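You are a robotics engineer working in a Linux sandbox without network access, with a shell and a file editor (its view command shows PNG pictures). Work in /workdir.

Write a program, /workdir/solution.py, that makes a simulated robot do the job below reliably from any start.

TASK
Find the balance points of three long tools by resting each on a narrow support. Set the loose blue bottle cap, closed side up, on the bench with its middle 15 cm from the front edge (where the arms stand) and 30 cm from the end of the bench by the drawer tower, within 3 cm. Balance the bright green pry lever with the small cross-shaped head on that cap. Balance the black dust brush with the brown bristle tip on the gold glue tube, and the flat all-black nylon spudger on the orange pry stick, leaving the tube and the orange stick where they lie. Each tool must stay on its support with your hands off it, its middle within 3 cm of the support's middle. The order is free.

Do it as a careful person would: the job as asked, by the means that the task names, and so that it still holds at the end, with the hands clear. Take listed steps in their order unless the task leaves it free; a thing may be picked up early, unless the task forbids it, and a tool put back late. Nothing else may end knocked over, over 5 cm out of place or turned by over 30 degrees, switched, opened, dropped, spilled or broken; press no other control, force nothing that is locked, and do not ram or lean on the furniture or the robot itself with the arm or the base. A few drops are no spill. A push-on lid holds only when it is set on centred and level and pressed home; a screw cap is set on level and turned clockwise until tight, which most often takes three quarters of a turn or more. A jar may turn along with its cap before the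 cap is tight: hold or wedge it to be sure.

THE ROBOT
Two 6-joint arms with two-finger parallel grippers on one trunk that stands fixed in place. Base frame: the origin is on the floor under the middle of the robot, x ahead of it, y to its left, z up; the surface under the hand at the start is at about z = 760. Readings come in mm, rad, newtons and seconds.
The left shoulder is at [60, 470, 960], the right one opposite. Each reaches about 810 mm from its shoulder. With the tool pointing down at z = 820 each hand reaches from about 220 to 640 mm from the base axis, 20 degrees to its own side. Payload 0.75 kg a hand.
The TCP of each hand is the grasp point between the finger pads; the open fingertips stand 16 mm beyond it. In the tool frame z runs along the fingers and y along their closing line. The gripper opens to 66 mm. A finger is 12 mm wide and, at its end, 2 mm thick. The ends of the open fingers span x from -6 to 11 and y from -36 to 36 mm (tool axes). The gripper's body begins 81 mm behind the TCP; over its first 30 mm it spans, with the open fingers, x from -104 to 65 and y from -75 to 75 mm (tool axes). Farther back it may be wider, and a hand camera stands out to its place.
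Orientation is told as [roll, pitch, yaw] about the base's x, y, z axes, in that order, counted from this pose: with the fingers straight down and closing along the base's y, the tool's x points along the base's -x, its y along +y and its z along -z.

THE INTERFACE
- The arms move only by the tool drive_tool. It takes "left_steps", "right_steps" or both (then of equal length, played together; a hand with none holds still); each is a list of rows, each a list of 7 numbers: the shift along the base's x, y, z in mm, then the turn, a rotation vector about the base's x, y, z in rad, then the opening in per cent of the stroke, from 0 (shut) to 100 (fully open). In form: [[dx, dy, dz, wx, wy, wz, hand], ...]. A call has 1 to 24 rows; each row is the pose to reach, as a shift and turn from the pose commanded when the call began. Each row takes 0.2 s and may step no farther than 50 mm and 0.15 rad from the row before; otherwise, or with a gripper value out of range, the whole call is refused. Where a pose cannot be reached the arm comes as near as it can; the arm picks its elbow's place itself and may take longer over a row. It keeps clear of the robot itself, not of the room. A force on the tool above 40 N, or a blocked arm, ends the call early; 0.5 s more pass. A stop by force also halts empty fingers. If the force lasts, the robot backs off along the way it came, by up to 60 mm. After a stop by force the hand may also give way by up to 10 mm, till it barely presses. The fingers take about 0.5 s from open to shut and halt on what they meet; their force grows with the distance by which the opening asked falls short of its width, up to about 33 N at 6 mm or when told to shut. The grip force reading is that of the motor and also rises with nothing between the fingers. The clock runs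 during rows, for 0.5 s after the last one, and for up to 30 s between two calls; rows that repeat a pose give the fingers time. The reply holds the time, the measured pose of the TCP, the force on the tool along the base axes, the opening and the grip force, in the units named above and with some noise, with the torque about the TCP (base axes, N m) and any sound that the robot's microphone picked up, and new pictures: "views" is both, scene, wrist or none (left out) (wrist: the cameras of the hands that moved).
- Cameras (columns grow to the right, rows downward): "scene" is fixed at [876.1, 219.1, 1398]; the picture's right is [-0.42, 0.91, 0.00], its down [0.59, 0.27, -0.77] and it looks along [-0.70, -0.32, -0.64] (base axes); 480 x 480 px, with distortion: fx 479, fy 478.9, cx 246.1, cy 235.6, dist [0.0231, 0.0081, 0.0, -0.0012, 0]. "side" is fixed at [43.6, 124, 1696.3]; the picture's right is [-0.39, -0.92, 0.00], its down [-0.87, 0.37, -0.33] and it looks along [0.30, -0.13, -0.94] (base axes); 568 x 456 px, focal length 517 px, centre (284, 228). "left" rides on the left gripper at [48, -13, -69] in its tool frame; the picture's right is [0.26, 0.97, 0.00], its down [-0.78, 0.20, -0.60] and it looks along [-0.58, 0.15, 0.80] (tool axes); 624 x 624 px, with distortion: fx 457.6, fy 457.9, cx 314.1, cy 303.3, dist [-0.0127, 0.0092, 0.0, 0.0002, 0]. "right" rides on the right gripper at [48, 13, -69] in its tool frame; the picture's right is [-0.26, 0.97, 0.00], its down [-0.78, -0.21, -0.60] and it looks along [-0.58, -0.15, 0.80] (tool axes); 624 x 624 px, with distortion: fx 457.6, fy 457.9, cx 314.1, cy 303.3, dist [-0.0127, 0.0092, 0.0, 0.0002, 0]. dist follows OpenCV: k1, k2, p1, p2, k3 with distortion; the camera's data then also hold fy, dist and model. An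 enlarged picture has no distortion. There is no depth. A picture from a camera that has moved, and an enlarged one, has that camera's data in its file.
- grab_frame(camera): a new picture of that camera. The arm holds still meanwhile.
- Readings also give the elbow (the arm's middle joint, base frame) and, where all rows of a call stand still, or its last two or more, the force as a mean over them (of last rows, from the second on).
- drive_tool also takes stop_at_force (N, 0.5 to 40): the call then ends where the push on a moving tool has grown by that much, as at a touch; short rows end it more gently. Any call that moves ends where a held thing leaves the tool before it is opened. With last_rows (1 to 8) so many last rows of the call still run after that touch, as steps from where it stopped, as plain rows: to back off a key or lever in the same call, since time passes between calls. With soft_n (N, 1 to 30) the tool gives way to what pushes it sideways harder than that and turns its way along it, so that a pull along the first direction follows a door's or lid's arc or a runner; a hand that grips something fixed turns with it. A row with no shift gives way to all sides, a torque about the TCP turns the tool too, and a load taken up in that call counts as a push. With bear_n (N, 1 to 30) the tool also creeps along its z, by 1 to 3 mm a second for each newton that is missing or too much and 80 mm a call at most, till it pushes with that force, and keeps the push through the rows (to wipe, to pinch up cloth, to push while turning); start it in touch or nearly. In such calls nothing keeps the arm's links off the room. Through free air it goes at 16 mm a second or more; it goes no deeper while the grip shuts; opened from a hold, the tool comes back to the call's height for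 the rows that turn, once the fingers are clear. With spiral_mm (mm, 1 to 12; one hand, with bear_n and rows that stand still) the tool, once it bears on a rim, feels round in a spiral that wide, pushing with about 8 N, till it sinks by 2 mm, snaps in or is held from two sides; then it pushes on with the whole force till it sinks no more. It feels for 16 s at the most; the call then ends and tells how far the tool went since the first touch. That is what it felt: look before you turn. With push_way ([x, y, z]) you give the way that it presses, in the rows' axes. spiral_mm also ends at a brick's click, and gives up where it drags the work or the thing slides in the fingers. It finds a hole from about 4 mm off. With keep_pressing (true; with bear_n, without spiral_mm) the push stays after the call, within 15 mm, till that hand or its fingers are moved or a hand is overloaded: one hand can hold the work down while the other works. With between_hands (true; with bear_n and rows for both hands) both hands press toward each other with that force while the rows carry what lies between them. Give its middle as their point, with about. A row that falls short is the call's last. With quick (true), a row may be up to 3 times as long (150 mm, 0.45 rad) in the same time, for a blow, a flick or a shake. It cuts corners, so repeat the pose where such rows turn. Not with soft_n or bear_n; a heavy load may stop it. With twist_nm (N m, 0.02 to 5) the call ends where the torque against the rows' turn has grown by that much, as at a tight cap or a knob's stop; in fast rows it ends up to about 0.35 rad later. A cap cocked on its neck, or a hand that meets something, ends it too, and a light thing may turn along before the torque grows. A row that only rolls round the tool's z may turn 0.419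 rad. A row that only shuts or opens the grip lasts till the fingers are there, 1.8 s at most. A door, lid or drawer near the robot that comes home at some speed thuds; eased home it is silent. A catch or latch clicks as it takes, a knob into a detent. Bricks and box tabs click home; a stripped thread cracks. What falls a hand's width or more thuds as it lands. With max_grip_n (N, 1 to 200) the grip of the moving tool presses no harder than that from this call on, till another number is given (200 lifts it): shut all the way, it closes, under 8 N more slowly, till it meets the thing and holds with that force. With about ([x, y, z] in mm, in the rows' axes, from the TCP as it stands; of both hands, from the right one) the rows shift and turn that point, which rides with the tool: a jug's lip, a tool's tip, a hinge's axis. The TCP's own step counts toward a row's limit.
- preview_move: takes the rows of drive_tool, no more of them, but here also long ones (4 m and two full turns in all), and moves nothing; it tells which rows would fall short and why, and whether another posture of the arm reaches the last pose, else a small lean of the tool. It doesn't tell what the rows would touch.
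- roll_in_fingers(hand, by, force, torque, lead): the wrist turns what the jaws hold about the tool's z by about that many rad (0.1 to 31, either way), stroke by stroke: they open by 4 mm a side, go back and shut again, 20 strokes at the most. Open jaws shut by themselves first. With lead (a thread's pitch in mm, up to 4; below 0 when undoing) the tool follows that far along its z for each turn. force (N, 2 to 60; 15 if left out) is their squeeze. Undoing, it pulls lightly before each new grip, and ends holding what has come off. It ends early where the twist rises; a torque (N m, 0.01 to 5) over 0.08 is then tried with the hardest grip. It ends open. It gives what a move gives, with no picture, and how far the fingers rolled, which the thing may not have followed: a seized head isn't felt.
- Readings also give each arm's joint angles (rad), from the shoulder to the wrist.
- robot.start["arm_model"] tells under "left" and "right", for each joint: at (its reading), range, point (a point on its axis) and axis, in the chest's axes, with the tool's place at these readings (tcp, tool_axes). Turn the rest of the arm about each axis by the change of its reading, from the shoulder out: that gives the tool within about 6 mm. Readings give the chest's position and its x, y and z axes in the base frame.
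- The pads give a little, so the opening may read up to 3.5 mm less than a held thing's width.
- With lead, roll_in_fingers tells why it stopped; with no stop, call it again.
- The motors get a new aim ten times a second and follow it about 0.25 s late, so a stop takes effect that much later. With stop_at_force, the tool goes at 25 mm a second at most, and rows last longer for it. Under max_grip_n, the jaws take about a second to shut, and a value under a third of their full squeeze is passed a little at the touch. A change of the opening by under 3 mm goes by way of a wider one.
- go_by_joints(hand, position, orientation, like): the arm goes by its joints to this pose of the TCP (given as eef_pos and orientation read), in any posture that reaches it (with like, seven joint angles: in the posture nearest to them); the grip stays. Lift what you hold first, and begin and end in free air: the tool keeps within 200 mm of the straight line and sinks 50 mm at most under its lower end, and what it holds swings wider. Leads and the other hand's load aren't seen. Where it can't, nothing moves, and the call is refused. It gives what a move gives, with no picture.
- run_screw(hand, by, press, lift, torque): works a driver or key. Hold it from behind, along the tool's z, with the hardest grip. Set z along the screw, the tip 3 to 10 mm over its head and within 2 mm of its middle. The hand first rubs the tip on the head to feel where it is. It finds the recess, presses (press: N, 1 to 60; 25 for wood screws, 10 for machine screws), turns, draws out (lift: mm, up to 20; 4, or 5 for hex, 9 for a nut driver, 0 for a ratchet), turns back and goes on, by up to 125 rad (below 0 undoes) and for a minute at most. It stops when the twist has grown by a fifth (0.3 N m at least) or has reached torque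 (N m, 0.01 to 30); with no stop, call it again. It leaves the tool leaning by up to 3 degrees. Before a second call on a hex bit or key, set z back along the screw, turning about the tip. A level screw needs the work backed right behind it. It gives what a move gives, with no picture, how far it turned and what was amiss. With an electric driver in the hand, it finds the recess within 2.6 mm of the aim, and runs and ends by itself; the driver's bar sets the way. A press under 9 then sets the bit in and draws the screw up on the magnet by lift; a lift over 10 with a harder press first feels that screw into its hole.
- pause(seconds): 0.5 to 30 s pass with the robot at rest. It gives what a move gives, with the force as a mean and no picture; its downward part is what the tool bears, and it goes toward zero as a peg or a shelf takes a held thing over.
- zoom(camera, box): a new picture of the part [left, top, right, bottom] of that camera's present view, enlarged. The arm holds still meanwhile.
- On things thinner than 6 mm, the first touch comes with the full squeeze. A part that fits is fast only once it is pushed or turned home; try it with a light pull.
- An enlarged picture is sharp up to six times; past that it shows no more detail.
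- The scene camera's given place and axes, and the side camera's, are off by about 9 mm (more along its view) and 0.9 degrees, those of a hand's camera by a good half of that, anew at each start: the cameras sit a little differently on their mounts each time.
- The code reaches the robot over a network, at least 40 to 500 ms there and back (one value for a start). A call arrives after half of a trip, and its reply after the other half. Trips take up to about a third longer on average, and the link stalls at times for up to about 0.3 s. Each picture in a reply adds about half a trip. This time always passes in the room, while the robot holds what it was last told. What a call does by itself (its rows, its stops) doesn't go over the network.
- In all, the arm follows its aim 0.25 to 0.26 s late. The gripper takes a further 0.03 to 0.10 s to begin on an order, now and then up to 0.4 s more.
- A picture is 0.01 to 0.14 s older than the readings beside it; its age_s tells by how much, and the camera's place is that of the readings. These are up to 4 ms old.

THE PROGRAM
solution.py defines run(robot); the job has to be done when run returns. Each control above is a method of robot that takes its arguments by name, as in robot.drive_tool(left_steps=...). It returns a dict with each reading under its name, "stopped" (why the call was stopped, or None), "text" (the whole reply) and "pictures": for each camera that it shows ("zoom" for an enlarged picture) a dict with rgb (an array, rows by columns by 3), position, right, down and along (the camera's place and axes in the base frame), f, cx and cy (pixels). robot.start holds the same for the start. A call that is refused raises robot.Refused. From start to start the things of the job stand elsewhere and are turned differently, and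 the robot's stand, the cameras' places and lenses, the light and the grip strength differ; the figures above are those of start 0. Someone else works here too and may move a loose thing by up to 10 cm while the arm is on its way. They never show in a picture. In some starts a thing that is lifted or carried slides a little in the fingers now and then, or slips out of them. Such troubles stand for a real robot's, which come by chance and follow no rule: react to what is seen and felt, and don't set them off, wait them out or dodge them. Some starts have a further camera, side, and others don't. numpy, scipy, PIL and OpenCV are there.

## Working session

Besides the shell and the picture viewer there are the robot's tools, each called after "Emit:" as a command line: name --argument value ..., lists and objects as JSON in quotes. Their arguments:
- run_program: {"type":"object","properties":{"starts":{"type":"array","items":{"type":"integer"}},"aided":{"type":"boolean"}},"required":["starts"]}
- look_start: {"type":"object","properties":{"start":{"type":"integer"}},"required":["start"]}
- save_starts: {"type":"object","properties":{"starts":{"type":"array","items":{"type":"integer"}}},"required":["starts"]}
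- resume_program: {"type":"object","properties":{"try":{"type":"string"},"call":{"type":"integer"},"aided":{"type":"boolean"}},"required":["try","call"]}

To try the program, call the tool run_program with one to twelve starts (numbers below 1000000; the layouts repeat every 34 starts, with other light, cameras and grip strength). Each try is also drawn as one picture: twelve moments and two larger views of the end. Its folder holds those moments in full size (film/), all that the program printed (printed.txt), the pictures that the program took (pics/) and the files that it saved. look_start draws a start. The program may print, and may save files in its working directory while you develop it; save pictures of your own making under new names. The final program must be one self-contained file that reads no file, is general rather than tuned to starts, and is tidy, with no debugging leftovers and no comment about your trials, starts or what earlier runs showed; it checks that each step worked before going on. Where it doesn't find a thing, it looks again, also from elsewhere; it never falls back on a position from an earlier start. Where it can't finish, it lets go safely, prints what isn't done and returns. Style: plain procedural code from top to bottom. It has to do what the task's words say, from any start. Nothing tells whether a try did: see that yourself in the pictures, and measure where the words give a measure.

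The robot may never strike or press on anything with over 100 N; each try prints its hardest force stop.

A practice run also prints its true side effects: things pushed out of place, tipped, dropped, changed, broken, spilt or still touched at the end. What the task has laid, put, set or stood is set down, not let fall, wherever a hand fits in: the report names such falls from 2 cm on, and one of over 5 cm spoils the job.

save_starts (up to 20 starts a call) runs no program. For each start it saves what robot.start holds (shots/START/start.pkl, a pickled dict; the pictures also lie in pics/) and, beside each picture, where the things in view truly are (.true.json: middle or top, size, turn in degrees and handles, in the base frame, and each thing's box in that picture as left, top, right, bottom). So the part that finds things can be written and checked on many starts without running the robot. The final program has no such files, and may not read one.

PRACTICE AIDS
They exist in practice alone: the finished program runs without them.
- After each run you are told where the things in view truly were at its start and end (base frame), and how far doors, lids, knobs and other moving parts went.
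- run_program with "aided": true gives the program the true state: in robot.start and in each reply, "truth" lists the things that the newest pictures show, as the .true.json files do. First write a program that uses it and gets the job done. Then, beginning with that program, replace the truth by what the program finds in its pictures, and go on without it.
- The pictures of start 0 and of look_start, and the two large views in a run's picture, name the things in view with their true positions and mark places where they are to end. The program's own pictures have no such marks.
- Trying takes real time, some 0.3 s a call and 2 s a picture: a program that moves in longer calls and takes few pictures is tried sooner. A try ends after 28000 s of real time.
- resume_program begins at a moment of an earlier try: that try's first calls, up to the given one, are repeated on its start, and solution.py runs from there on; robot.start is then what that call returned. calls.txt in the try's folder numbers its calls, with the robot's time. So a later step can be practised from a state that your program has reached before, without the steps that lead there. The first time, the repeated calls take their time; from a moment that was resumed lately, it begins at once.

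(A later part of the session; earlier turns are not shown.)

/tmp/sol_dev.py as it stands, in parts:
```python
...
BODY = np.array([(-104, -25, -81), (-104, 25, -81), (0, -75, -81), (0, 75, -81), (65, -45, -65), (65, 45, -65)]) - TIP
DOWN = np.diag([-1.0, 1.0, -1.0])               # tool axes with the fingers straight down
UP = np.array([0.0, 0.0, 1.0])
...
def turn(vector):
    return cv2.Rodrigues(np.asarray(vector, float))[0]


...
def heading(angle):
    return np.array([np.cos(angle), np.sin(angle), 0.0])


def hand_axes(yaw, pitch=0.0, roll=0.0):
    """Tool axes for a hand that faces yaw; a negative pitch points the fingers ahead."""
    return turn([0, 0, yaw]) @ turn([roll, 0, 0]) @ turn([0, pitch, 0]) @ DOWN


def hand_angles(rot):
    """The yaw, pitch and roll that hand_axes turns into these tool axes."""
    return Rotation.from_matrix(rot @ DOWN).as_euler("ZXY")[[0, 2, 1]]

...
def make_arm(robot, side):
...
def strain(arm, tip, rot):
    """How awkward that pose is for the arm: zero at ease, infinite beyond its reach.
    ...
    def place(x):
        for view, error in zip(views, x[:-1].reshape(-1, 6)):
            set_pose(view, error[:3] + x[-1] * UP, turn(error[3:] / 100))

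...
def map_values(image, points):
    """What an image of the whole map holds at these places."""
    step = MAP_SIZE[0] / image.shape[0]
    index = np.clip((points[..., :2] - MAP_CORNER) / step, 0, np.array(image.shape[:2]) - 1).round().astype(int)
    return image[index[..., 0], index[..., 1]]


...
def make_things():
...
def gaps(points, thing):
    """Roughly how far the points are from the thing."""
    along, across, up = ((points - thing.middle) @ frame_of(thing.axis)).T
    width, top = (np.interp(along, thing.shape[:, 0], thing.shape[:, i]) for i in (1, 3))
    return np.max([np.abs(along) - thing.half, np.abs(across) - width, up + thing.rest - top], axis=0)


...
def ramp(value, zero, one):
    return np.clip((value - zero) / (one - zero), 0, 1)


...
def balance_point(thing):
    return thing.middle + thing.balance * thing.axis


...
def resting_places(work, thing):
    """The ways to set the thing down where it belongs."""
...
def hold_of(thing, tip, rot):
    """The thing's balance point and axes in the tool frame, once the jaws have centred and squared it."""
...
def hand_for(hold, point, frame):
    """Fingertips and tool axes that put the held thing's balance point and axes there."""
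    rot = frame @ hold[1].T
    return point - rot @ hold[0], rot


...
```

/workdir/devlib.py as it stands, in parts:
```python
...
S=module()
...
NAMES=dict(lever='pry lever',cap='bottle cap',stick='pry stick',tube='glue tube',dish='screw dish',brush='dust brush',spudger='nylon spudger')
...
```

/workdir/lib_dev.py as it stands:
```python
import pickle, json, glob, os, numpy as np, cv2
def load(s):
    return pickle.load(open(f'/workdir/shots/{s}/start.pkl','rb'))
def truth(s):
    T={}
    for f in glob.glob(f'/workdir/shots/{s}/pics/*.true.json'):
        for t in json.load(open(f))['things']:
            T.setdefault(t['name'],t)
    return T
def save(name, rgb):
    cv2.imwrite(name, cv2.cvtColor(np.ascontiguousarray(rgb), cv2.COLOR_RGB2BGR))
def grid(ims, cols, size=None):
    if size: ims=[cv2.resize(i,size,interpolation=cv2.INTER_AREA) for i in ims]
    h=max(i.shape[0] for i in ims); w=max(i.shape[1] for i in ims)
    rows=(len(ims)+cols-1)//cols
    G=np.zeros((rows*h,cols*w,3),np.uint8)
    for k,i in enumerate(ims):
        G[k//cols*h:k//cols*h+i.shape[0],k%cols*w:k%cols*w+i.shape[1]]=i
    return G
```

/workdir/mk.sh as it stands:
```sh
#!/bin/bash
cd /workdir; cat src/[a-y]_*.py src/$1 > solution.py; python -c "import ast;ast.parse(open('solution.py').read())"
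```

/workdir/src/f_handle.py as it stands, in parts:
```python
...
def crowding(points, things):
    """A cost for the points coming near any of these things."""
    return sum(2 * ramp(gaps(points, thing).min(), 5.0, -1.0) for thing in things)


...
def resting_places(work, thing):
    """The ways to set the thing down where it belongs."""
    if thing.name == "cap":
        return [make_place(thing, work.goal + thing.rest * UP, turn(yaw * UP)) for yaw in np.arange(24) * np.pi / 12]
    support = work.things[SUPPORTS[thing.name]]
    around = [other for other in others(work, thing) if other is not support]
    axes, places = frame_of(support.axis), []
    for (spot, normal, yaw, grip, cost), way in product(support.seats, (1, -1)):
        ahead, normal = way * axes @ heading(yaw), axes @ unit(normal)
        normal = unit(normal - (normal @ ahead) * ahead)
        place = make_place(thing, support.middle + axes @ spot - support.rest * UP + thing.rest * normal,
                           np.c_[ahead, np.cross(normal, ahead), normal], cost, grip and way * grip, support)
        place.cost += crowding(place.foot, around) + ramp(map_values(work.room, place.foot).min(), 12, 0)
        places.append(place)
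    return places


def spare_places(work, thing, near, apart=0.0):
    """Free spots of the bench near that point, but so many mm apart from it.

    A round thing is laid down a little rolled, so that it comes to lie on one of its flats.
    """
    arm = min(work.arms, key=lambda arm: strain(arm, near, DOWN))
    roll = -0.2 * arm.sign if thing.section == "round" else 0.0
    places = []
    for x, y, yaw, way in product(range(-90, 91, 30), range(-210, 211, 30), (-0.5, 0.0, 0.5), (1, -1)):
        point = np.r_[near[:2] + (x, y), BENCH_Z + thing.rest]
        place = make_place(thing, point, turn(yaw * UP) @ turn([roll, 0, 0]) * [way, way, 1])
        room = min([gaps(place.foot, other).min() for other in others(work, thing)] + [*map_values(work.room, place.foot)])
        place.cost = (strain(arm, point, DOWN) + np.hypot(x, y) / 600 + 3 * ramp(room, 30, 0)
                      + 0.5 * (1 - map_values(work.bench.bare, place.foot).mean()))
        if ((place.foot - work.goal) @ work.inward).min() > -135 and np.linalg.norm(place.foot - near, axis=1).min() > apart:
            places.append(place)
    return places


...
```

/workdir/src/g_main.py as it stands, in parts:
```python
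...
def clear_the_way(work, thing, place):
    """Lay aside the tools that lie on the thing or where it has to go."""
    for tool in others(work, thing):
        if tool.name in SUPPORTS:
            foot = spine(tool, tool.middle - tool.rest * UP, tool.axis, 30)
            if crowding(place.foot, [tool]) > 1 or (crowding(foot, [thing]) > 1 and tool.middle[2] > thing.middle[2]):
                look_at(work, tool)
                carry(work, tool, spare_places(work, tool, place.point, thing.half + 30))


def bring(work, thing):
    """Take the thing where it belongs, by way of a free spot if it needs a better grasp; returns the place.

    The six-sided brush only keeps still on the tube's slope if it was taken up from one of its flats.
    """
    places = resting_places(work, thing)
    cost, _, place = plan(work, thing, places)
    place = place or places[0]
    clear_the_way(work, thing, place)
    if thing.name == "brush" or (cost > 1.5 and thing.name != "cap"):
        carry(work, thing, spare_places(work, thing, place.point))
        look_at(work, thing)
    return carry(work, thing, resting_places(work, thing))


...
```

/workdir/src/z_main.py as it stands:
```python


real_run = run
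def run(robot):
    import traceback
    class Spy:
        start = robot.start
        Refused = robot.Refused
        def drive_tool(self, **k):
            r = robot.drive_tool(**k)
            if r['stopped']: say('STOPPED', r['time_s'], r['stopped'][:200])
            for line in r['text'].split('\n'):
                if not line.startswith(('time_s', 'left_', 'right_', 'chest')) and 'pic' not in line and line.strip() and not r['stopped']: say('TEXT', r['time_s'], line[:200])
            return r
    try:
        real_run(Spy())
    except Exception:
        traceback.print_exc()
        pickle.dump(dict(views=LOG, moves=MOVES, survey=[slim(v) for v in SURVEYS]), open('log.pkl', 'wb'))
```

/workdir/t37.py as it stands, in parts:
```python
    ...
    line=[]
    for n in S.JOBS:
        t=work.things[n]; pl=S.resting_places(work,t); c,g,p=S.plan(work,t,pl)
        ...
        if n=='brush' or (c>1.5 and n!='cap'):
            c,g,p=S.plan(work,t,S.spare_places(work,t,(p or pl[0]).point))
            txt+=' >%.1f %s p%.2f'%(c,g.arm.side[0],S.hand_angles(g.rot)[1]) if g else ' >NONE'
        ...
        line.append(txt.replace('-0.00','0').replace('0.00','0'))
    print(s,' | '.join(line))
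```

```bash
cd /workdir && cat > t38.py <<'EOF'
from devlib import *
import types
from itertools import product
print({s:(truth(s)['glue tube']['centre'][:2]) for s in range(34) if truth(s)['glue tube']['centre'][:2]!=[391,-93]})
for s in (12,8):
    T=truth(s); rb=types.SimpleNamespace(start=load(s))
    work=types.SimpleNamespace(arms=[S.make_arm(rb,'left'),S.make_arm(rb,'right')],things=S.make_things(),room=np.full((300,700),100.))
    for n,t in work.things.items():
        o=T[NAMES[n]]; t.middle=np.array(o['centre'],float); t.axis=S.heading(np.radians(o['yaw']+90))
    b=work.things['brush']; tube=work.things['tube']
    for pl in S.resting_places(work,b):
      if pl.frame[0,0]>0:
        for pitch in (0.15,0,-0.15,-0.3):
            b.middle=np.array([300,0,763.6]); b.axis=S.heading(0)
            rot=S.hand_axes(0,pitch); tip=S.balance_point(b)+pl.grip*b.axis+(5*abs(np.sin(pitch))-b.rest)*S.UP
            t,r=S.hand_for(S.hold_of(b,tip,rot),pl.point,pl.frame)
            fingers=np.array([(x, side*(b.opening/2+2+0.45*up),-up) for x in (-6,2,10) for side in (-1,1) for up in (0,8,16)])
            g=S.gaps(t+fingers@r.T,tube)
            print(s,pl.grip,pitch,S.hand_angles(r),'strain',[round(S.strain(a,t,r),2) for a in work.arms],'gap',round(g.min(),1),fingers[g.argmin()],'body',round((t+S.BODY@r.T)[:,2].min()-760))
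EOF
python t38.py
```

```text
{0: [391.0, -43.0], 2: [441.0, -43.0], 3: [441.0, -43.0], 5: [441.0, -93.0], 6: [441.0, -43.0], 8: [441.0, 57.0], 9: [441.0, -43.0], 14: [441.0, -93.0], 15: [441.0, -43.0], 16: [441.0, -43.0], 18: [441.0, -43.0], 20: [441.0, -43.0], 24: [441.0, -43.0], 25: [441.0, -43.0], 28: [441.0, -43.0], 30: [441.0, -143.0], 31: [441.0, -43.0], 32: [441.0, -43.0], 33: [441.0, -93.0]}
12 -23.0 0.15 [0.48 0.15 0.32] strain [inf, 0.0] gap 1.3 [ -6.  -11.5   0. ] body 78
12 -23.0 0 [0.48 0.   0.32] strain [inf, 0.0] gap 1.5 [ -6.  -11.5   0. ] body 73
12 -23.0 -0.15 [ 0.48 -0.15  0.32] strain [inf, 0.0] gap 2.9 [  2.  -11.5   0. ] body 63
12 -23.0 -0.3 [ 0.48 -0.3   0.32] strain [inf, 0.0] gap 3.4 [  2.  -11.5   0. ] body 52
12 23.0 0.15 [-0.48  0.15  0.32] strain [inf, 0.0] gap 3.0 [  2.  -11.5   0. ] body 78
12 23.0 0 [-0.48  0.    0.32] strain [inf, 0.0] gap 0.9 [ 10.  -11.5   0. ] body 73
12 23.0 -0.15 [-0.48 -0.15  0.32] strain [inf, 0.0] gap 0.2 [ 10.  -11.5   0. ] body 63
12 23.0 -0.3 [-0.48 -0.3   0.32] strain [inf, 0.0] gap -0.5 [ 10.  -11.5   0. ] body 52
8 -23.0 0.15 [0.48 0.15 0.32] strain [inf, inf] gap 1.3 [ -6.  -11.5   0. ] body 78
8 -23.0 0 [0.48 0.   0.32] strain [inf, inf] gap 1.5 [ -6.  -11.5   0. ] body 73
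8 -23.0 -0.15 [ 0.48 -0.15  0.32] strain [inf, np.float64(0.12)] gap 2.9 [  2.  -11.5   0. ] body 63
8 -23.0 -0.3 [ 0.48 -0.3   0.32] strain [inf, 0.0] gap 3.4 [  2.  -11.5   0. ] body 52
8 23.0 0.15 [-0.48  0.15  0.32] strain [inf, np.float64(0.64)] gap 3.0 [  2.  -11.5   0. ] body 78
8 23.0 0 [-0.48  0.    0.32] strain [inf, np.float64(0.38)] gap 0.9 [ 10.  -11.5   0. ] body 73
8 23.0 -0.15 [-0.48 -0.15  0.32] strain [inf, np.float64(0.25)] gap 0.2 [ 10.  -11.5   0. ] body 63
8 23.0 -0.3 [-0.48 -0.3   0.32] strain [np.float64(0.14), np.float64(0.2)] gap -0.5 [ 10.  -11.5   0. ] body 52
```

```bash
cd /workdir && grep -h -A12 "TRIAL" runs/020_*/trace.txt | grep -E "^plan" | cut -c1-150; grep -h "^release" runs/020_start41/trace.txt
```

```text
plan brush 1.14 right [357.8, -5.4, 760.7] [-0.    0.15  0.  ] hold [23.2, 0.0, 0.6] end [392.6, -111.9, 773.0] [-0.48  0.15  0.32]
plan brush 1.05 right [350.1, -196.2, 760.7] [-0.53  0.15  0.  ] hold [23.2, 0.0, 0.6] end [392.6, -110.9, 773.0] [-0.49  0.15  0.32]
plan brush 1.05 right [355.5, -184.2, 760.7] [-0.05  0.15 -0.  ] hold [23.2, 0.0, 0.6] end [392.1, -110.3, 773.0] [-0.5   0.15  0.32]
plan brush 1.05 right [354.1, -193.7, 760.7] [-0.49  0.15  0.  ] hold [23.2, 0.0, 0.6] end [392.2, -110.4, 773.0] [-0.49  0.15  0.32]
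plan brush 1.11 right [356.6, -2.8, 760.7] [0.02 0.15 0.  ] hold [23.2, -0.0, 0.6] end [390.5, -109.1, 773.0] [-0.49  0.15  0.32]
plan brush 1.05 right [354.1, -191.0, 760.7] [-0.51  0.15  0.  ] hold [23.2, -0.0, 0.6] end [390.7, -108.3, 773.0] [-0.49  0.15  0.32]
plan brush 1.05 right [354.8, -191.3, 760.7] [-0.52  0.15  0.  ] hold [23.2, 0.0, 0.6] end [390.7, -108.0, 773.0] [-0.48  0.15  0.32]
plan brush 1.10 right [444.5, -167.8, 760.7] [0.47 0.15 0.  ] hold [23.2, 0.0, 0.6] end [391.4, -106.8, 773.0] [-0.49  0.15  0.32]
plan brush 1.53 right [387.4, -0.6, 760.0] [-0.01  0.    0.  ] hold [23.0, -0.0, -3.6] end [390.6, -109.8, 773.0] [-0.48  0.    0.32]
plan brush 1.05 right [353.9, -191.2, 760.7] [-0.5   0.15  0.  ] hold [23.2, 0.0, 0.6] end [391.6, -108.7, 773.0] [-0.47  0.15  0.32]
release brush off [1.8, -2.1, 1.8] slope 0.1 hand [ 0.01 -0.   -0.46]
release brush off [-0.3, -0.8, 0.0] slope -0.3 hand [-0.48  0.15  0.31]
release brush off [-1.6, -1.2, 5.0] slope -0.2 hand [-0.5   0.01 -0.47]
release brush off [0.3, -0.2, -0.3] slope -0.1 hand [-0.49  0.15  0.31]
release brush off [1.0, 0.3, 5.1] slope 0.4 hand [ 0.   -0.01 -0.46]
release brush off [0.3, 1.2, -0.5] slope -0.1 hand [-0.5   0.14  0.32]
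release brush off [-0.8, -0.7, 1.8] slope -0.2 hand [-0.5   0.   -0.47]
release brush off [-0.6, -0.1, 0.0] slope -0.4 hand [-0.49  0.15  0.31]
```

```bash
cd /workdir && python - <<'EOF'
p='src/f_handle.py'; s=open(p).read()
s=s.replace('''        place.cost += crowding(place.foot, around) + ramp(map_values(work.room, place.foot).min(), 12, 0)
''','''        place.cost += crowding(place.foot, around) + ramp(map_values(work.room, place.foot).min(), 12, 0)
        if grip and place.grip * ahead[0] < 0:
            place.cost += 0.6                   # from behind, the support would fill the hand camera's view
''')
s=s.replace('''def spare_places(work, thing, near, apart=0.0):
    """Free spots of the bench near that point, but so many mm apart from it.
''','''def spare_places(work, thing, target, apart=0.0):
    """Free spots of the bench that are handy for the place target, but so many mm apart from it.
''')
s=s.replace('''    arm = min(work.arms, key=lambda arm: strain(arm, near, DOWN))
''','''    near, lean = target.point, turn(np.cross(UP, target.frame[:, 2]))
    arm = min(work.arms, key=lambda arm: strain(arm, near, lean @ hand_axes(0.0, -0.3)))
''')
s=s.replace("strain(arm, point, DOWN) + np.hypot","strain(arm, point + 40 * work.inward, DOWN) + np.hypot")
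open(p,'w').write(s)
p='src/g_main.py'; s=open(p).read()
s=s.replace("spare_places(work, tool, place.point, thing.half + 30)","spare_places(work, tool, place, thing.half + 30)").replace("spare_places(work, thing, place.point)","spare_places(work, thing, place)")
open(p,'w').write(s)
s=open('t37.py').read().replace("(p or pl[0]).point","(p or pl[0])").replace("for n in S.JOBS:","for n in ('brush',):").replace("print(s,' | '.join(line))","print(s,' | '.join(line),end=';  ')")
open('t37.py','w').write(s)
EOF
time python t37.py; rm -f trace.txt; ./mk.sh z_main.py
```

```text
0 br 2.9 >2.1 r p-0.15 >1.0 r p0.15 g23;  1 br 1.8 >0.7 r p-0.15 >1.0 r p0.15 g23;  2 br 2.0 >0.8 r p-0.15 >1.0 r p0.15 g23;  3 br inf >2.1 l p-0.42 >1.0 r p0.15 g23;  4 br 2.1 >1.2 l p-0.15 >1.5 r p0 g23;  5 br 2.2 >1.3 r p-0.42 >1.0 r p0.15 g23;  6 br 3.1 >2.1 l p-0.42 >1.0 r p0.15 g23;  7 br inf >1.0 l p0 >1.5 r p0 g23;  8 br 2.6 >1.1 l p-0.30 >1.6 r p0.15 g23;  9 br 2.1 >1.1 r p-0.30 >1.0 r p0.15 g23;  10 br 2.0 >0.9 l p0 >1.5 r p0 g23;  11 br 3.3 >0.9 l p0 >1.5 r p0 g23;  12 br 1.3 >0.2 r p0 >1.0 r p0.15 g23;  13 br 2.6 >0.9 l p0 >1.5 r p0 g23;  14 br 2.1 >1.1 r p-0.30 >1.0 r p0.15 g23;  15 br 2.2 >1.3 r p-0.30 >1.0 r p0.15 g23;  16 br 1.9 >0.7 r p0 >1.0 r p0.15 g23;  17 br 1.8 >0.6 r p0 >1.0 r p0.15 g23;  18 br inf >2.1 l p-0.42 >1.0 r p0.15 g23;  19 br 2.1 >1.2 r p-0.30 >1.0 r p0.15 g23;  20 br 1.0 >0.2 r p0 >1.0 r p0.15 g23;  21 br 1.8 >0.6 r p0 >1.0 r p0.15 g23;  22 br 1.0 >0.2 r p0 >1.0 r p0.15 g23;  23 br 1.3 >0.2 r p0 >1.0 r p0.15 g23;  24 br 2.8 >2.0 r p-0.42 >1.0 r p0.15 g23;  25 br 1.0 >0.2 r p0 >1.0 r p0.15 g23;  26 br 2.2 >0.9 l p0 >1.5 r p0 g23;  27 br 2.1 >1.2 r p-0.30 >1.0 r p0.15 g23;  28 br 1.8 >0.6 r p0 >1.0 r p0.15 g23;  29 br 1.7 >0.5 r p0 >1.0 r p0.15 g23;  30 br 1.2 >0.2 r p0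 >1.0 r p0.15 g23;  31 br inf >2.1 l p-0.42 >1.0 r p0.15 g23;  32 br 2.1 >1.2 r p-0.30 >1.0 r p0.15 g23;  33 br 2.5 >1.5 r p-0.42 >1.0 r p0.15 g23;  
real	0m34.694s
user	0m34.461s
sys	0m0.390s
```

Emit:
run_program --starts '[102,103,105,109,110,126]'

```text
start 102: the program ran to its end; ended at 339 s after 125 calls; force stops 0; side effects: none; picture: runs/021_start102/film.png
truly, at the start (base frame, mm): bottle cap middle [470.0, -160.0, 768.0], turned -90.0 degrees; repair bench top [410.0, 360.0, 760.0], turned -90.0 degrees; pry lever middle [406.0, -352.0, 762.0], turned -90.0 degrees; dust brush middle [286.0, 107.0, 764.0], turned -90.0 degrees; glue tube middle [391.0, -43.0, 769.0], turned 0.0 degrees; nylon spudger middle [285.0, 138.0, 762.0], turned -90.0 degrees; pry stick middle [400.0, 201.0, 761.0], turned -155.0 degrees; charger switch middle [564.0, -166.0, 783.0], turned to -12.0 degrees (shut -12.0, open 12.0); glue cap middle [391.0, -2.0, 769.0], turned 0.0 degrees; water bottle middle [527.0, -402.0, 844.0], turned 155.0 degrees; screen cloth middle [569.0, -277.0, 763.0], its own corners [[496.0, -218.0, 763.0], [511.0, -345.0, 765.0], [639.0, -335.0, 763.0], [623.0, -208.0, 763.0]], 100% lying open; screw dish middle [515.0, 125.0, 767.0], turned -90.0 degrees; battery charger middle [640.0, -140.0, 787.0], turned -93.0 degrees; battery clip middle [672.0, -142.0, 813.0], turned to -0.0 degrees (shut 0.0, open 100.0); warming plate switch middle [622.0, -15.0, 791.0], turned to -12.0 degrees (shut -12.0, open 12.0); temperature dial middle [613.0, 22.0, 790.0], turned to 0.0 degrees (shut 0.0, open 120.0)
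truly, at the end (base frame, mm): bottle cap middle [361.0, -150.0, 768.0], turned -90.0 degrees; repair bench top [410.0, 360.0, 760.0], turned -90.0 degrees; pry lever middle [366.0, -150.0, 778.0], turned -96.0 degrees; dust brush middle [387.0, -56.0, 773.0], turned -119.0 degrees; glue tube middle [391.0, -42.0, 769.0], turned 0.0 degrees; nylon spudger middle [395.0, 199.0, 765.0], turned -66.0 degrees; pry stick middle [400.0, 201.0, 761.0], turned -155.0 degrees; water bottle middle [527.0, -402.0, 844.0], turned 155.0 degrees; screen cloth middle [569.0, -277.0, 763.0], its own corners [[496.0, -218.0, 763.0], [511.0, -345.0, 765.0], [639.0, -335.0, 763.0], [623.0, -208.0, 763.0]], 100% lying open; charger switch middle [564.0, -166.0, 783.0], turned to -12.0 degrees (shut -12.0, open 12.0); screw dish middle [515.0, 125.0, 767.0], turned -90.0 degrees
truly, parts that move: charger switch turns from -12 (shut) to 12 (open) degrees: -12 at the start, -12 to -12 on the way, -12 at the end; battery clip turns from 0 (shut) to 100 (open) degrees: -0 at the start, -0 to -0 on the way, -0 at the end; warming plate switch turns from -12 (shut) to 12 (open) degrees: -12 at the start, -12 to -12 on the way, -12 at the end; temperature dial turns from 0 (shut) to 120 (open) degrees: 0 at the start, 0 to 0 on the way, 0 at the end; wallet flap turns from 178 (shut) to 0 (open) degrees: 0 at the start, 0 to 0 on the way, 0 at the end; start key slides from 0 (shut) to 2 (open) mm: -0 at the start, -0 to -0 on the way, -0 at the end; minus contact pin slides from 0 (shut) to 1 (open) mm: -0 at the start, -0 to -0 on the way, -0 at the end; plus contact pin slides from 0 (shut) to 1 (open) mm: -0 at the start, -0 to -0 on the way, -0 at the end

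start 103: the program ran to its end; ended at 732 s after 250 calls; force stops 0; side effects: none; picture: runs/021_start103/film.png
truly, at the start (base frame, mm): bottle cap middle [470.0, -210.0, 768.0], turned -90.0 degrees; repair bench top [410.0, 310.0, 760.0], turned -90.0 degrees; pry lever middle [422.0, -325.0, 762.0], turned -90.0 degrees; dust brush middle [431.0, -16.0, 764.0], turned -90.0 degrees; glue tube middle [391.0, -93.0, 769.0], turned 0.0 degrees; nylon spudger middle [308.0, 132.0, 762.0], turned -90.0 degrees; pry stick middle [312.0, 256.0, 761.0], turned 81.0 degrees; charger switch middle [564.0, -216.0, 783.0], turned to -12.0 degrees (shut -12.0, open 12.0); glue cap middle [391.0, -52.0, 769.0], turned 0.0 degrees; screen cloth middle [569.0, -327.0, 763.0], its own corners [[496.0, -268.0, 763.0], [511.0, -395.0, 765.0], [639.0, -385.0, 763.0], [623.0, -258.0, 763.0]], 100% lying open; battery charger middle [640.0, -190.0, 787.0], turned -93.0 degrees; screw dish middle [515.0, 75.0, 767.0], turned -90.0 degrees; battery clip middle [672.0, -192.0, 813.0], turned to -0.0 degrees (shut 0.0, open 100.0); water bottle middle [562.0, -453.0, 844.0], turned 162.0 degrees; warming plate switch middle [622.0, -65.0, 791.0], turned to -12.0 degrees (shut -12.0, open 12.0); temperature dial middle [613.0, -28.0, 790.0], turned to 0.0 degrees (shut 0.0, open 120.0)
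truly, at the end (base frame, mm): bottle cap middle [362.0, -198.0, 768.0], turned -90.0 degrees; repair bench top [410.0, 310.0, 760.0], turned -90.0 degrees; pry lever middle [368.0, -198.0, 778.0], turned 99.0 degrees; dust brush middle [385.0, -107.0, 773.0], turned -119.0 degrees; glue tube middle [391.0, -92.0, 769.0], turned 0.0 degrees; nylon spudger middle [312.0, 262.0, 765.0], turned 171.0 degrees; pry stick middle [312.0, 256.0, 761.0], turned 81.0 degrees; water bottle middle [562.0, -453.0, 844.0], turned 162.0 degrees; screen cloth middle [569.0, -327.0, 763.0], its own corners [[496.0, -268.0, 763.0], [511.0, -395.0, 765.0], [639.0, -385.0, 763.0], [623.0, -258.0, 763.0]], 100% lying open; charger switch middle [564.0, -216.0, 783.0], turned to -12.0 degrees (shut -12.0, open 12.0); glue cap middle [391.0, -51.0, 769.0], turned 0.0 degrees
truly, parts that move: charger switch turns from -12 (shut) to 12 (open) degrees: -12 at the start, -12 to -12 on the way, -12 at the end; battery clip turns from 0 (shut) to 100 (open) degrees: -0 at the start, -0 to -0 on the way, -0 at the end; warming plate switch turns from -12 (shut) to 12 (open) degrees: -12 at the start, -12 to -12 on the way, -12 at the end; temperature dial turns from 0 (shut) to 120 (open) degrees: 0 at the start, 0 to 0 on the way, 0 at the end; wallet flap turns from 178 (shut) to 0 (open) degrees: 0 at the start, 0 to 0 on the way, 0 at the end; start key slides from 0 (shut) to 2 (open) mm: -0 at the start, -0 to -0 on the way, -0 at the end; minus contact pin slides from 0 (shut) to 1 (open) mm: -0 at the start, -0 to -0 on the way, -0 at the end; plus contact pin slides from 0 (shut) to 1 (open) mm: -0 at the start, -0 to -0 on the way, -0 at the end
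lever: the jaws missed the lever
lever: the jaws missed the lever
lever: the jaws missed the lever
lever: the jaws missed the lever
lever: the jaws missed the lever
lever: the jaws missed the lever
lever: the jaws missed the lever
lever: the cap isn't where it was

start 105: the program ran to its end; ended at 374 s after 130 calls; force stops 0; side effects: none; picture: runs/021_start105/film.png
truly, at the start (base frame, mm): bottle cap middle [520.0, -160.0, 768.0], turned -90.0 degrees; repair bench top [460.0, 360.0, 760.0], turned -90.0 degrees; pry lever middle [388.0, -261.0, 762.0], turned -90.0 degrees; dust brush middle [521.0, 49.0, 764.0], turned -90.0 degrees; glue tube middle [441.0, -43.0, 769.0], turned 0.0 degrees; nylon spudger middle [435.0, 197.0, 762.0], turned -90.0 degrees; pry stick middle [458.0, 329.0, 761.0], turned 149.0 degrees; glue cap middle [441.0, -2.0, 769.0], turned 0.0 degrees; charger switch middle [614.0, -166.0, 783.0], turned to -12.0 degrees (shut -12.0, open 12.0); water bottle middle [576.0, -399.0, 844.0], turned -175.0 degrees; screen cloth middle [619.0, -277.0, 763.0], its own corners [[546.0, -218.0, 763.0], [561.0, -345.0, 765.0], [689.0, -335.0, 763.0], [673.0, -208.0, 763.0]], 100% lying open; battery charger middle [690.0, -140.0, 787.0], turned -93.0 degrees; battery clip middle [722.0, -142.0, 813.0], turned to -0.0 degrees (shut 0.0, open 100.0); warming plate switch middle [672.0, -15.0, 791.0], turned to -12.0 degrees (shut -12.0, open 12.0); screw dish middle [565.0, 125.0, 767.0], turned -90.0 degrees; temperature dial middle [663.0, 22.0, 790.0], turned to 0.0 degrees (shut 0.0, open 120.0)
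truly, at the end (base frame, mm): bottle cap middle [410.0, -154.0, 768.0], turned -83.0 degrees; repair bench top [460.0, 360.0, 760.0], turned -90.0 degrees; pry lever middle [415.0, -154.0, 778.0], turned -90.0 degrees; dust brush middle [436.0, -57.0, 773.0], turned -119.0 degrees; glue tube middle [442.0, -42.0, 769.0], turned 0.0 degrees; nylon spudger middle [452.0, 333.0, 765.0], turned -121.0 degrees; pry stick middle [458.0, 329.0, 761.0], turned 149.0 degrees; water bottle middle [576.0, -399.0, 844.0], turned -175.0 degrees; screen cloth middle [619.0, -277.0, 763.0], its own corners [[546.0, -218.0, 763.0], [561.0, -345.0, 765.0], [689.0, -335.0, 763.0], [673.0, -208.0, 763.0]], 100% lying open
truly, parts that move: charger switch turns from -12 (shut) to 12 (open) degrees: -12 at the start, -12 to -12 on the way, -12 at the end; battery clip turns from 0 (shut) to 100 (open) degrees: -0 at the start, -0 to -0 on the way, -0 at the end; warming plate switch turns from -12 (shut) to 12 (open) degrees: -12 at the start, -12 to -12 on the way, -12 at the end; temperature dial turns from 0 (shut) to 120 (open) degrees: 0 at the start, 0 to 0 on the way, 0 at the end; wallet flap turns from 178 (shut) to 0 (open) degrees: 0 at the start, 0 to 0 on the way, 0 at the end; start key slides from 0 (shut) to 2 (open) mm: -0 at the start, -0 to -0 on the way, -0 at the end

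start 109: the program ran to its end; ended at 411 s after 132 calls; force stops 0; side effects: none; picture: runs/021_start109/film.png
truly, at the start (base frame, mm): bottle cap middle [470.0, -210.0, 768.0], turned -90.0 degrees; repair bench top [410.0, 310.0, 760.0], turned -90.0 degrees; pry lever middle [394.0, -266.0, 762.0], turned -90.0 degrees; dust brush middle [353.0, 126.0, 764.0], turned -90.0 degrees; glue tube middle [391.0, -93.0, 769.0], turned 0.0 degrees; nylon spudger middle [265.0, 105.0, 762.0], turned -90.0 degrees; pry stick middle [243.0, 215.0, 761.0], turned 108.0 degrees; glue cap middle [391.0, -52.0, 769.0], turned 0.0 degrees; screw dish middle [515.0, 75.0, 767.0], turned -90.0 degrees; charger switch middle [564.0, -216.0, 783.0], turned to -12.0 degrees (shut -12.0, open 12.0); temperature dial middle [613.0, -28.0, 790.0], turned to 0.0 degrees (shut 0.0, open 120.0); warming plate switch middle [622.0, -65.0, 791.0], turned to -12.0 degrees (shut -12.0, open 12.0); screen cloth middle [569.0, -327.0, 763.0], its own corners [[496.0, -268.0, 763.0], [511.0, -395.0, 765.0], [639.0, -385.0, 763.0], [623.0, -258.0, 763.0]], 100% lying open; water bottle middle [521.0, -444.0, 844.0], turned 143.0 degrees; battery charger middle [640.0, -190.0, 787.0], turned -93.0 degrees; battery clip middle [672.0, -192.0, 813.0], turned to -0.0 degrees (shut 0.0, open 100.0)
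truly, at the end (base frame, mm): bottle cap middle [361.0, -203.0, 768.0], turned -83.0 degrees; repair bench top [410.0, 310.0, 760.0], turned -90.0 degrees; pry lever middle [365.0, -207.0, 778.0], turned -125.0 degrees; dust brush middle [385.0, -108.0, 773.0], turned -119.0 degrees; glue tube middle [391.0, -93.0, 769.0], turned 0.0 degrees; nylon spudger middle [241.0, 223.0, 765.0], turned -162.0 degrees; pry stick middle [243.0, 215.0, 761.0], turned 108.0 degrees; water bottle middle [521.0, -444.0, 844.0], turned 143.0 degrees; screen cloth middle [569.0, -327.0, 763.0], its own corners [[496.0, -268.0, 763.0], [511.0, -395.0, 765.0], [639.0, -385.0, 763.0], [623.0, -258.0, 763.0]], 100% lying open; charger switch middle [564.0, -216.0, 783.0], turned to -12.0 degrees (shut -12.0, open 12.0); glue cap middle [391.0, -52.0, 769.0], turned 0.0 degrees; screw dish middle [515.0, 75.0, 767.0], turned -90.0 degrees
truly, parts that move: charger switch turns from -12 (shut) to 12 (open) degrees: -12 at the start, -12 to -12 on the way, -12 at the end; temperature dial turns from 0 (shut) to 120 (open) degrees: 0 at the start, 0 to 0 on the way, 0 at the end; warming plate switch turns from -12 (shut) to 12 (open) degrees: -12 at the start, -12 to -12 on the way, -12 at the end; battery clip turns from 0 (shut) to 100 (open) degrees: -0 at the start, -0 to -0 on the way, -0 at the end; minus contact pin slides from 0 (shut) to 1 (open) mm: -0 at the start, -0 to -0 on the way, -0 at the end; wallet flap turns from 178 (shut) to 0 (open) degrees: 0 at the start, 0 to 0 on the way, 0 at the end; start key slides from 0 (shut) to 2 (open) mm: -0 at the start, -0 to -0 on the way, -0 at the end

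start 110: the program ran to its end; ended at 389 s after 129 calls; force stops 0; side effects: none; picture: runs/021_start110/film.png
truly, at the start (base frame, mm): bottle cap middle [520.0, -60.0, 768.0], turned -90.0 degrees; repair bench top [460.0, 460.0, 760.0], turned -90.0 degrees; pry lever middle [294.0, -173.0, 762.0], turned -90.0 degrees; dust brush middle [462.0, 128.0, 764.0], turned -90.0 degrees; glue tube middle [441.0, 57.0, 769.0], turned 0.0 degrees; nylon spudger middle [378.0, 191.0, 762.0], turned -90.0 degrees; pry stick middle [352.0, 297.0, 761.0], turned 176.0 degrees; glue cap middle [441.0, 98.0, 769.0], turned 0.0 degrees; screw dish middle [565.0, 225.0, 767.0], turned -90.0 degrees; charger switch middle [614.0, -66.0, 783.0], turned to -12.0 degrees (shut -12.0, open 12.0); temperature dial middle [663.0, 122.0, 790.0], turned to 0.0 degrees (shut 0.0, open 120.0); screen cloth middle [619.0, -177.0, 763.0], its own corners [[546.0, -118.0, 763.0], [561.0, -245.0, 765.0], [689.0, -235.0, 763.0], [673.0, -108.0, 763.0]], 100% lying open; water bottle middle [624.0, -292.0, 844.0], turned -34.0 degrees; warming plate switch middle [672.0, 85.0, 791.0], turned to -12.0 degrees (shut -12.0, open 12.0); battery charger middle [690.0, -40.0, 787.0], turned -93.0 degrees; battery clip middle [722.0, -42.0, 813.0], turned to -0.0 degrees (shut 0.0, open 100.0)
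truly, at the end (base frame, mm): bottle cap middle [410.0, -52.0, 768.0], turned -92.0 degrees; repair bench top [460.0, 460.0, 760.0], turned -90.0 degrees; pry lever middle [414.0, -54.0, 778.0], turned -131.0 degrees; dust brush middle [434.0, 41.0, 772.0], turned -115.0 degrees; glue tube middle [441.0, 57.0, 769.0], turned 0.0 degrees; nylon spudger middle [347.0, 297.0, 765.0], turned -94.0 degrees; pry stick middle [352.0, 297.0, 761.0], turned 176.0 degrees; screw dish middle [565.0, 225.0, 767.0], turned -90.0 degrees; water bottle middle [624.0, -292.0, 844.0], turned -34.0 degrees; glue cap middle [441.0, 98.0, 769.0], turned 0.0 degrees
truly, parts that move: charger switch turns from -12 (shut) to 12 (open) degrees: -12 at the start, -12 to -12 on the way, -12 at the end; temperature dial turns from 0 (shut) to 120 (open) degrees: 0 at the start, 0 to 0 on the way, 0 at the end; warming plate switch turns from -12 (shut) to 12 (open) degrees: -12 at the start, -12 to -12 on the way, -12 at the end; battery clip turns from 0 (shut) to 100 (open) degrees: -0 at the start, -0 to -0 on the way, -0 at the end; start key slides from 0 (shut) to 2 (open) mm: -0 at the start, -0 to -0 on the way, -0 at the end

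start 126: the program ran to its end; ended at 361 s after 123 calls; force stops 0; side effects: none; picture: runs/021_start126/film.png
truly, at the start (base frame, mm): bottle cap middle [520.0, -160.0, 768.0], turned -90.0 degrees; repair bench top [460.0, 360.0, 760.0], turned -90.0 degrees; pry lever middle [364.0, -279.0, 762.0], turned -90.0 degrees; dust brush middle [325.0, 94.0, 764.0], turned -90.0 degrees; glue tube middle [441.0, -43.0, 769.0], turned 0.0 degrees; nylon spudger middle [330.0, 195.0, 762.0], turned -90.0 degrees; pry stick middle [328.0, 298.0, 761.0], turned -147.0 degrees; glue cap middle [441.0, -2.0, 769.0], turned 0.0 degrees; charger switch middle [614.0, -166.0, 783.0], turned to -12.0 degrees (shut -12.0, open 12.0); screw dish middle [565.0, 125.0, 767.0], turned -90.0 degrees; water bottle middle [604.0, -399.0, 844.0], turned -42.0 degrees; screen cloth middle [619.0, -277.0, 763.0], its own corners [[546.0, -218.0, 763.0], [561.0, -345.0, 765.0], [689.0, -335.0, 763.0], [673.0, -208.0, 763.0]], 100% lying open; battery charger middle [690.0, -140.0, 787.0], turned -93.0 degrees; battery clip middle [722.0, -142.0, 813.0], turned to -0.0 degrees (shut 0.0, open 100.0); warming plate switch middle [672.0, -15.0, 791.0], turned to -12.0 degrees (shut -12.0, open 12.0); temperature dial middle [663.0, 22.0, 790.0], turned to 0.0 degrees (shut 0.0, open 120.0)
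truly, at the end (base frame, mm): bottle cap middle [411.0, -151.0, 768.0], turned -83.0 degrees; repair bench top [460.0, 360.0, 760.0], turned -90.0 degrees; pry lever middle [415.0, -151.0, 778.0], turned -83.0 degrees; dust brush middle [435.0, -57.0, 773.0], turned -119.0 degrees; glue tube middle [441.0, -43.0, 769.0], turned 0.0 degrees; nylon spudger middle [323.0, 295.0, 765.0], turned -57.0 degrees; pry stick middle [328.0, 298.0, 761.0], turned -147.0 degrees; water bottle middle [604.0, -399.0, 844.0], turned -42.0 degrees; screen cloth middle [619.0, -277.0, 763.0], its own corners [[546.0, -218.0, 763.0], [561.0, -345.0, 765.0], [689.0, -335.0, 763.0], [673.0, -208.0, 763.0]], 100% lying open
truly, parts that move: charger switch turns from -12 (shut) to 12 (open) degrees: -12 at the start, -12 to -12 on the way, -12 at the end; battery clip turns from 0 (shut) to 100 (open) degrees: -0 at the start, -0 to -0 on the way, -0 at the end; warming plate switch turns from -12 (shut) to 12 (open) degrees: -12 at the start, -12 to -12 on the way, -12 at the end; temperature dial turns from 0 (shut) to 120 (open) degrees: 0 at the start, 0 to 0 on the way, 0 at the end; wallet flap turns from 178 (shut) to 0 (open) degrees: 0 at the start, 0 to 0 on the way, 0 at the end; start key slides from 0 (shut) to 2 (open) mm: -0 at the start, -0 to -0 on the way, -0 at the end
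```

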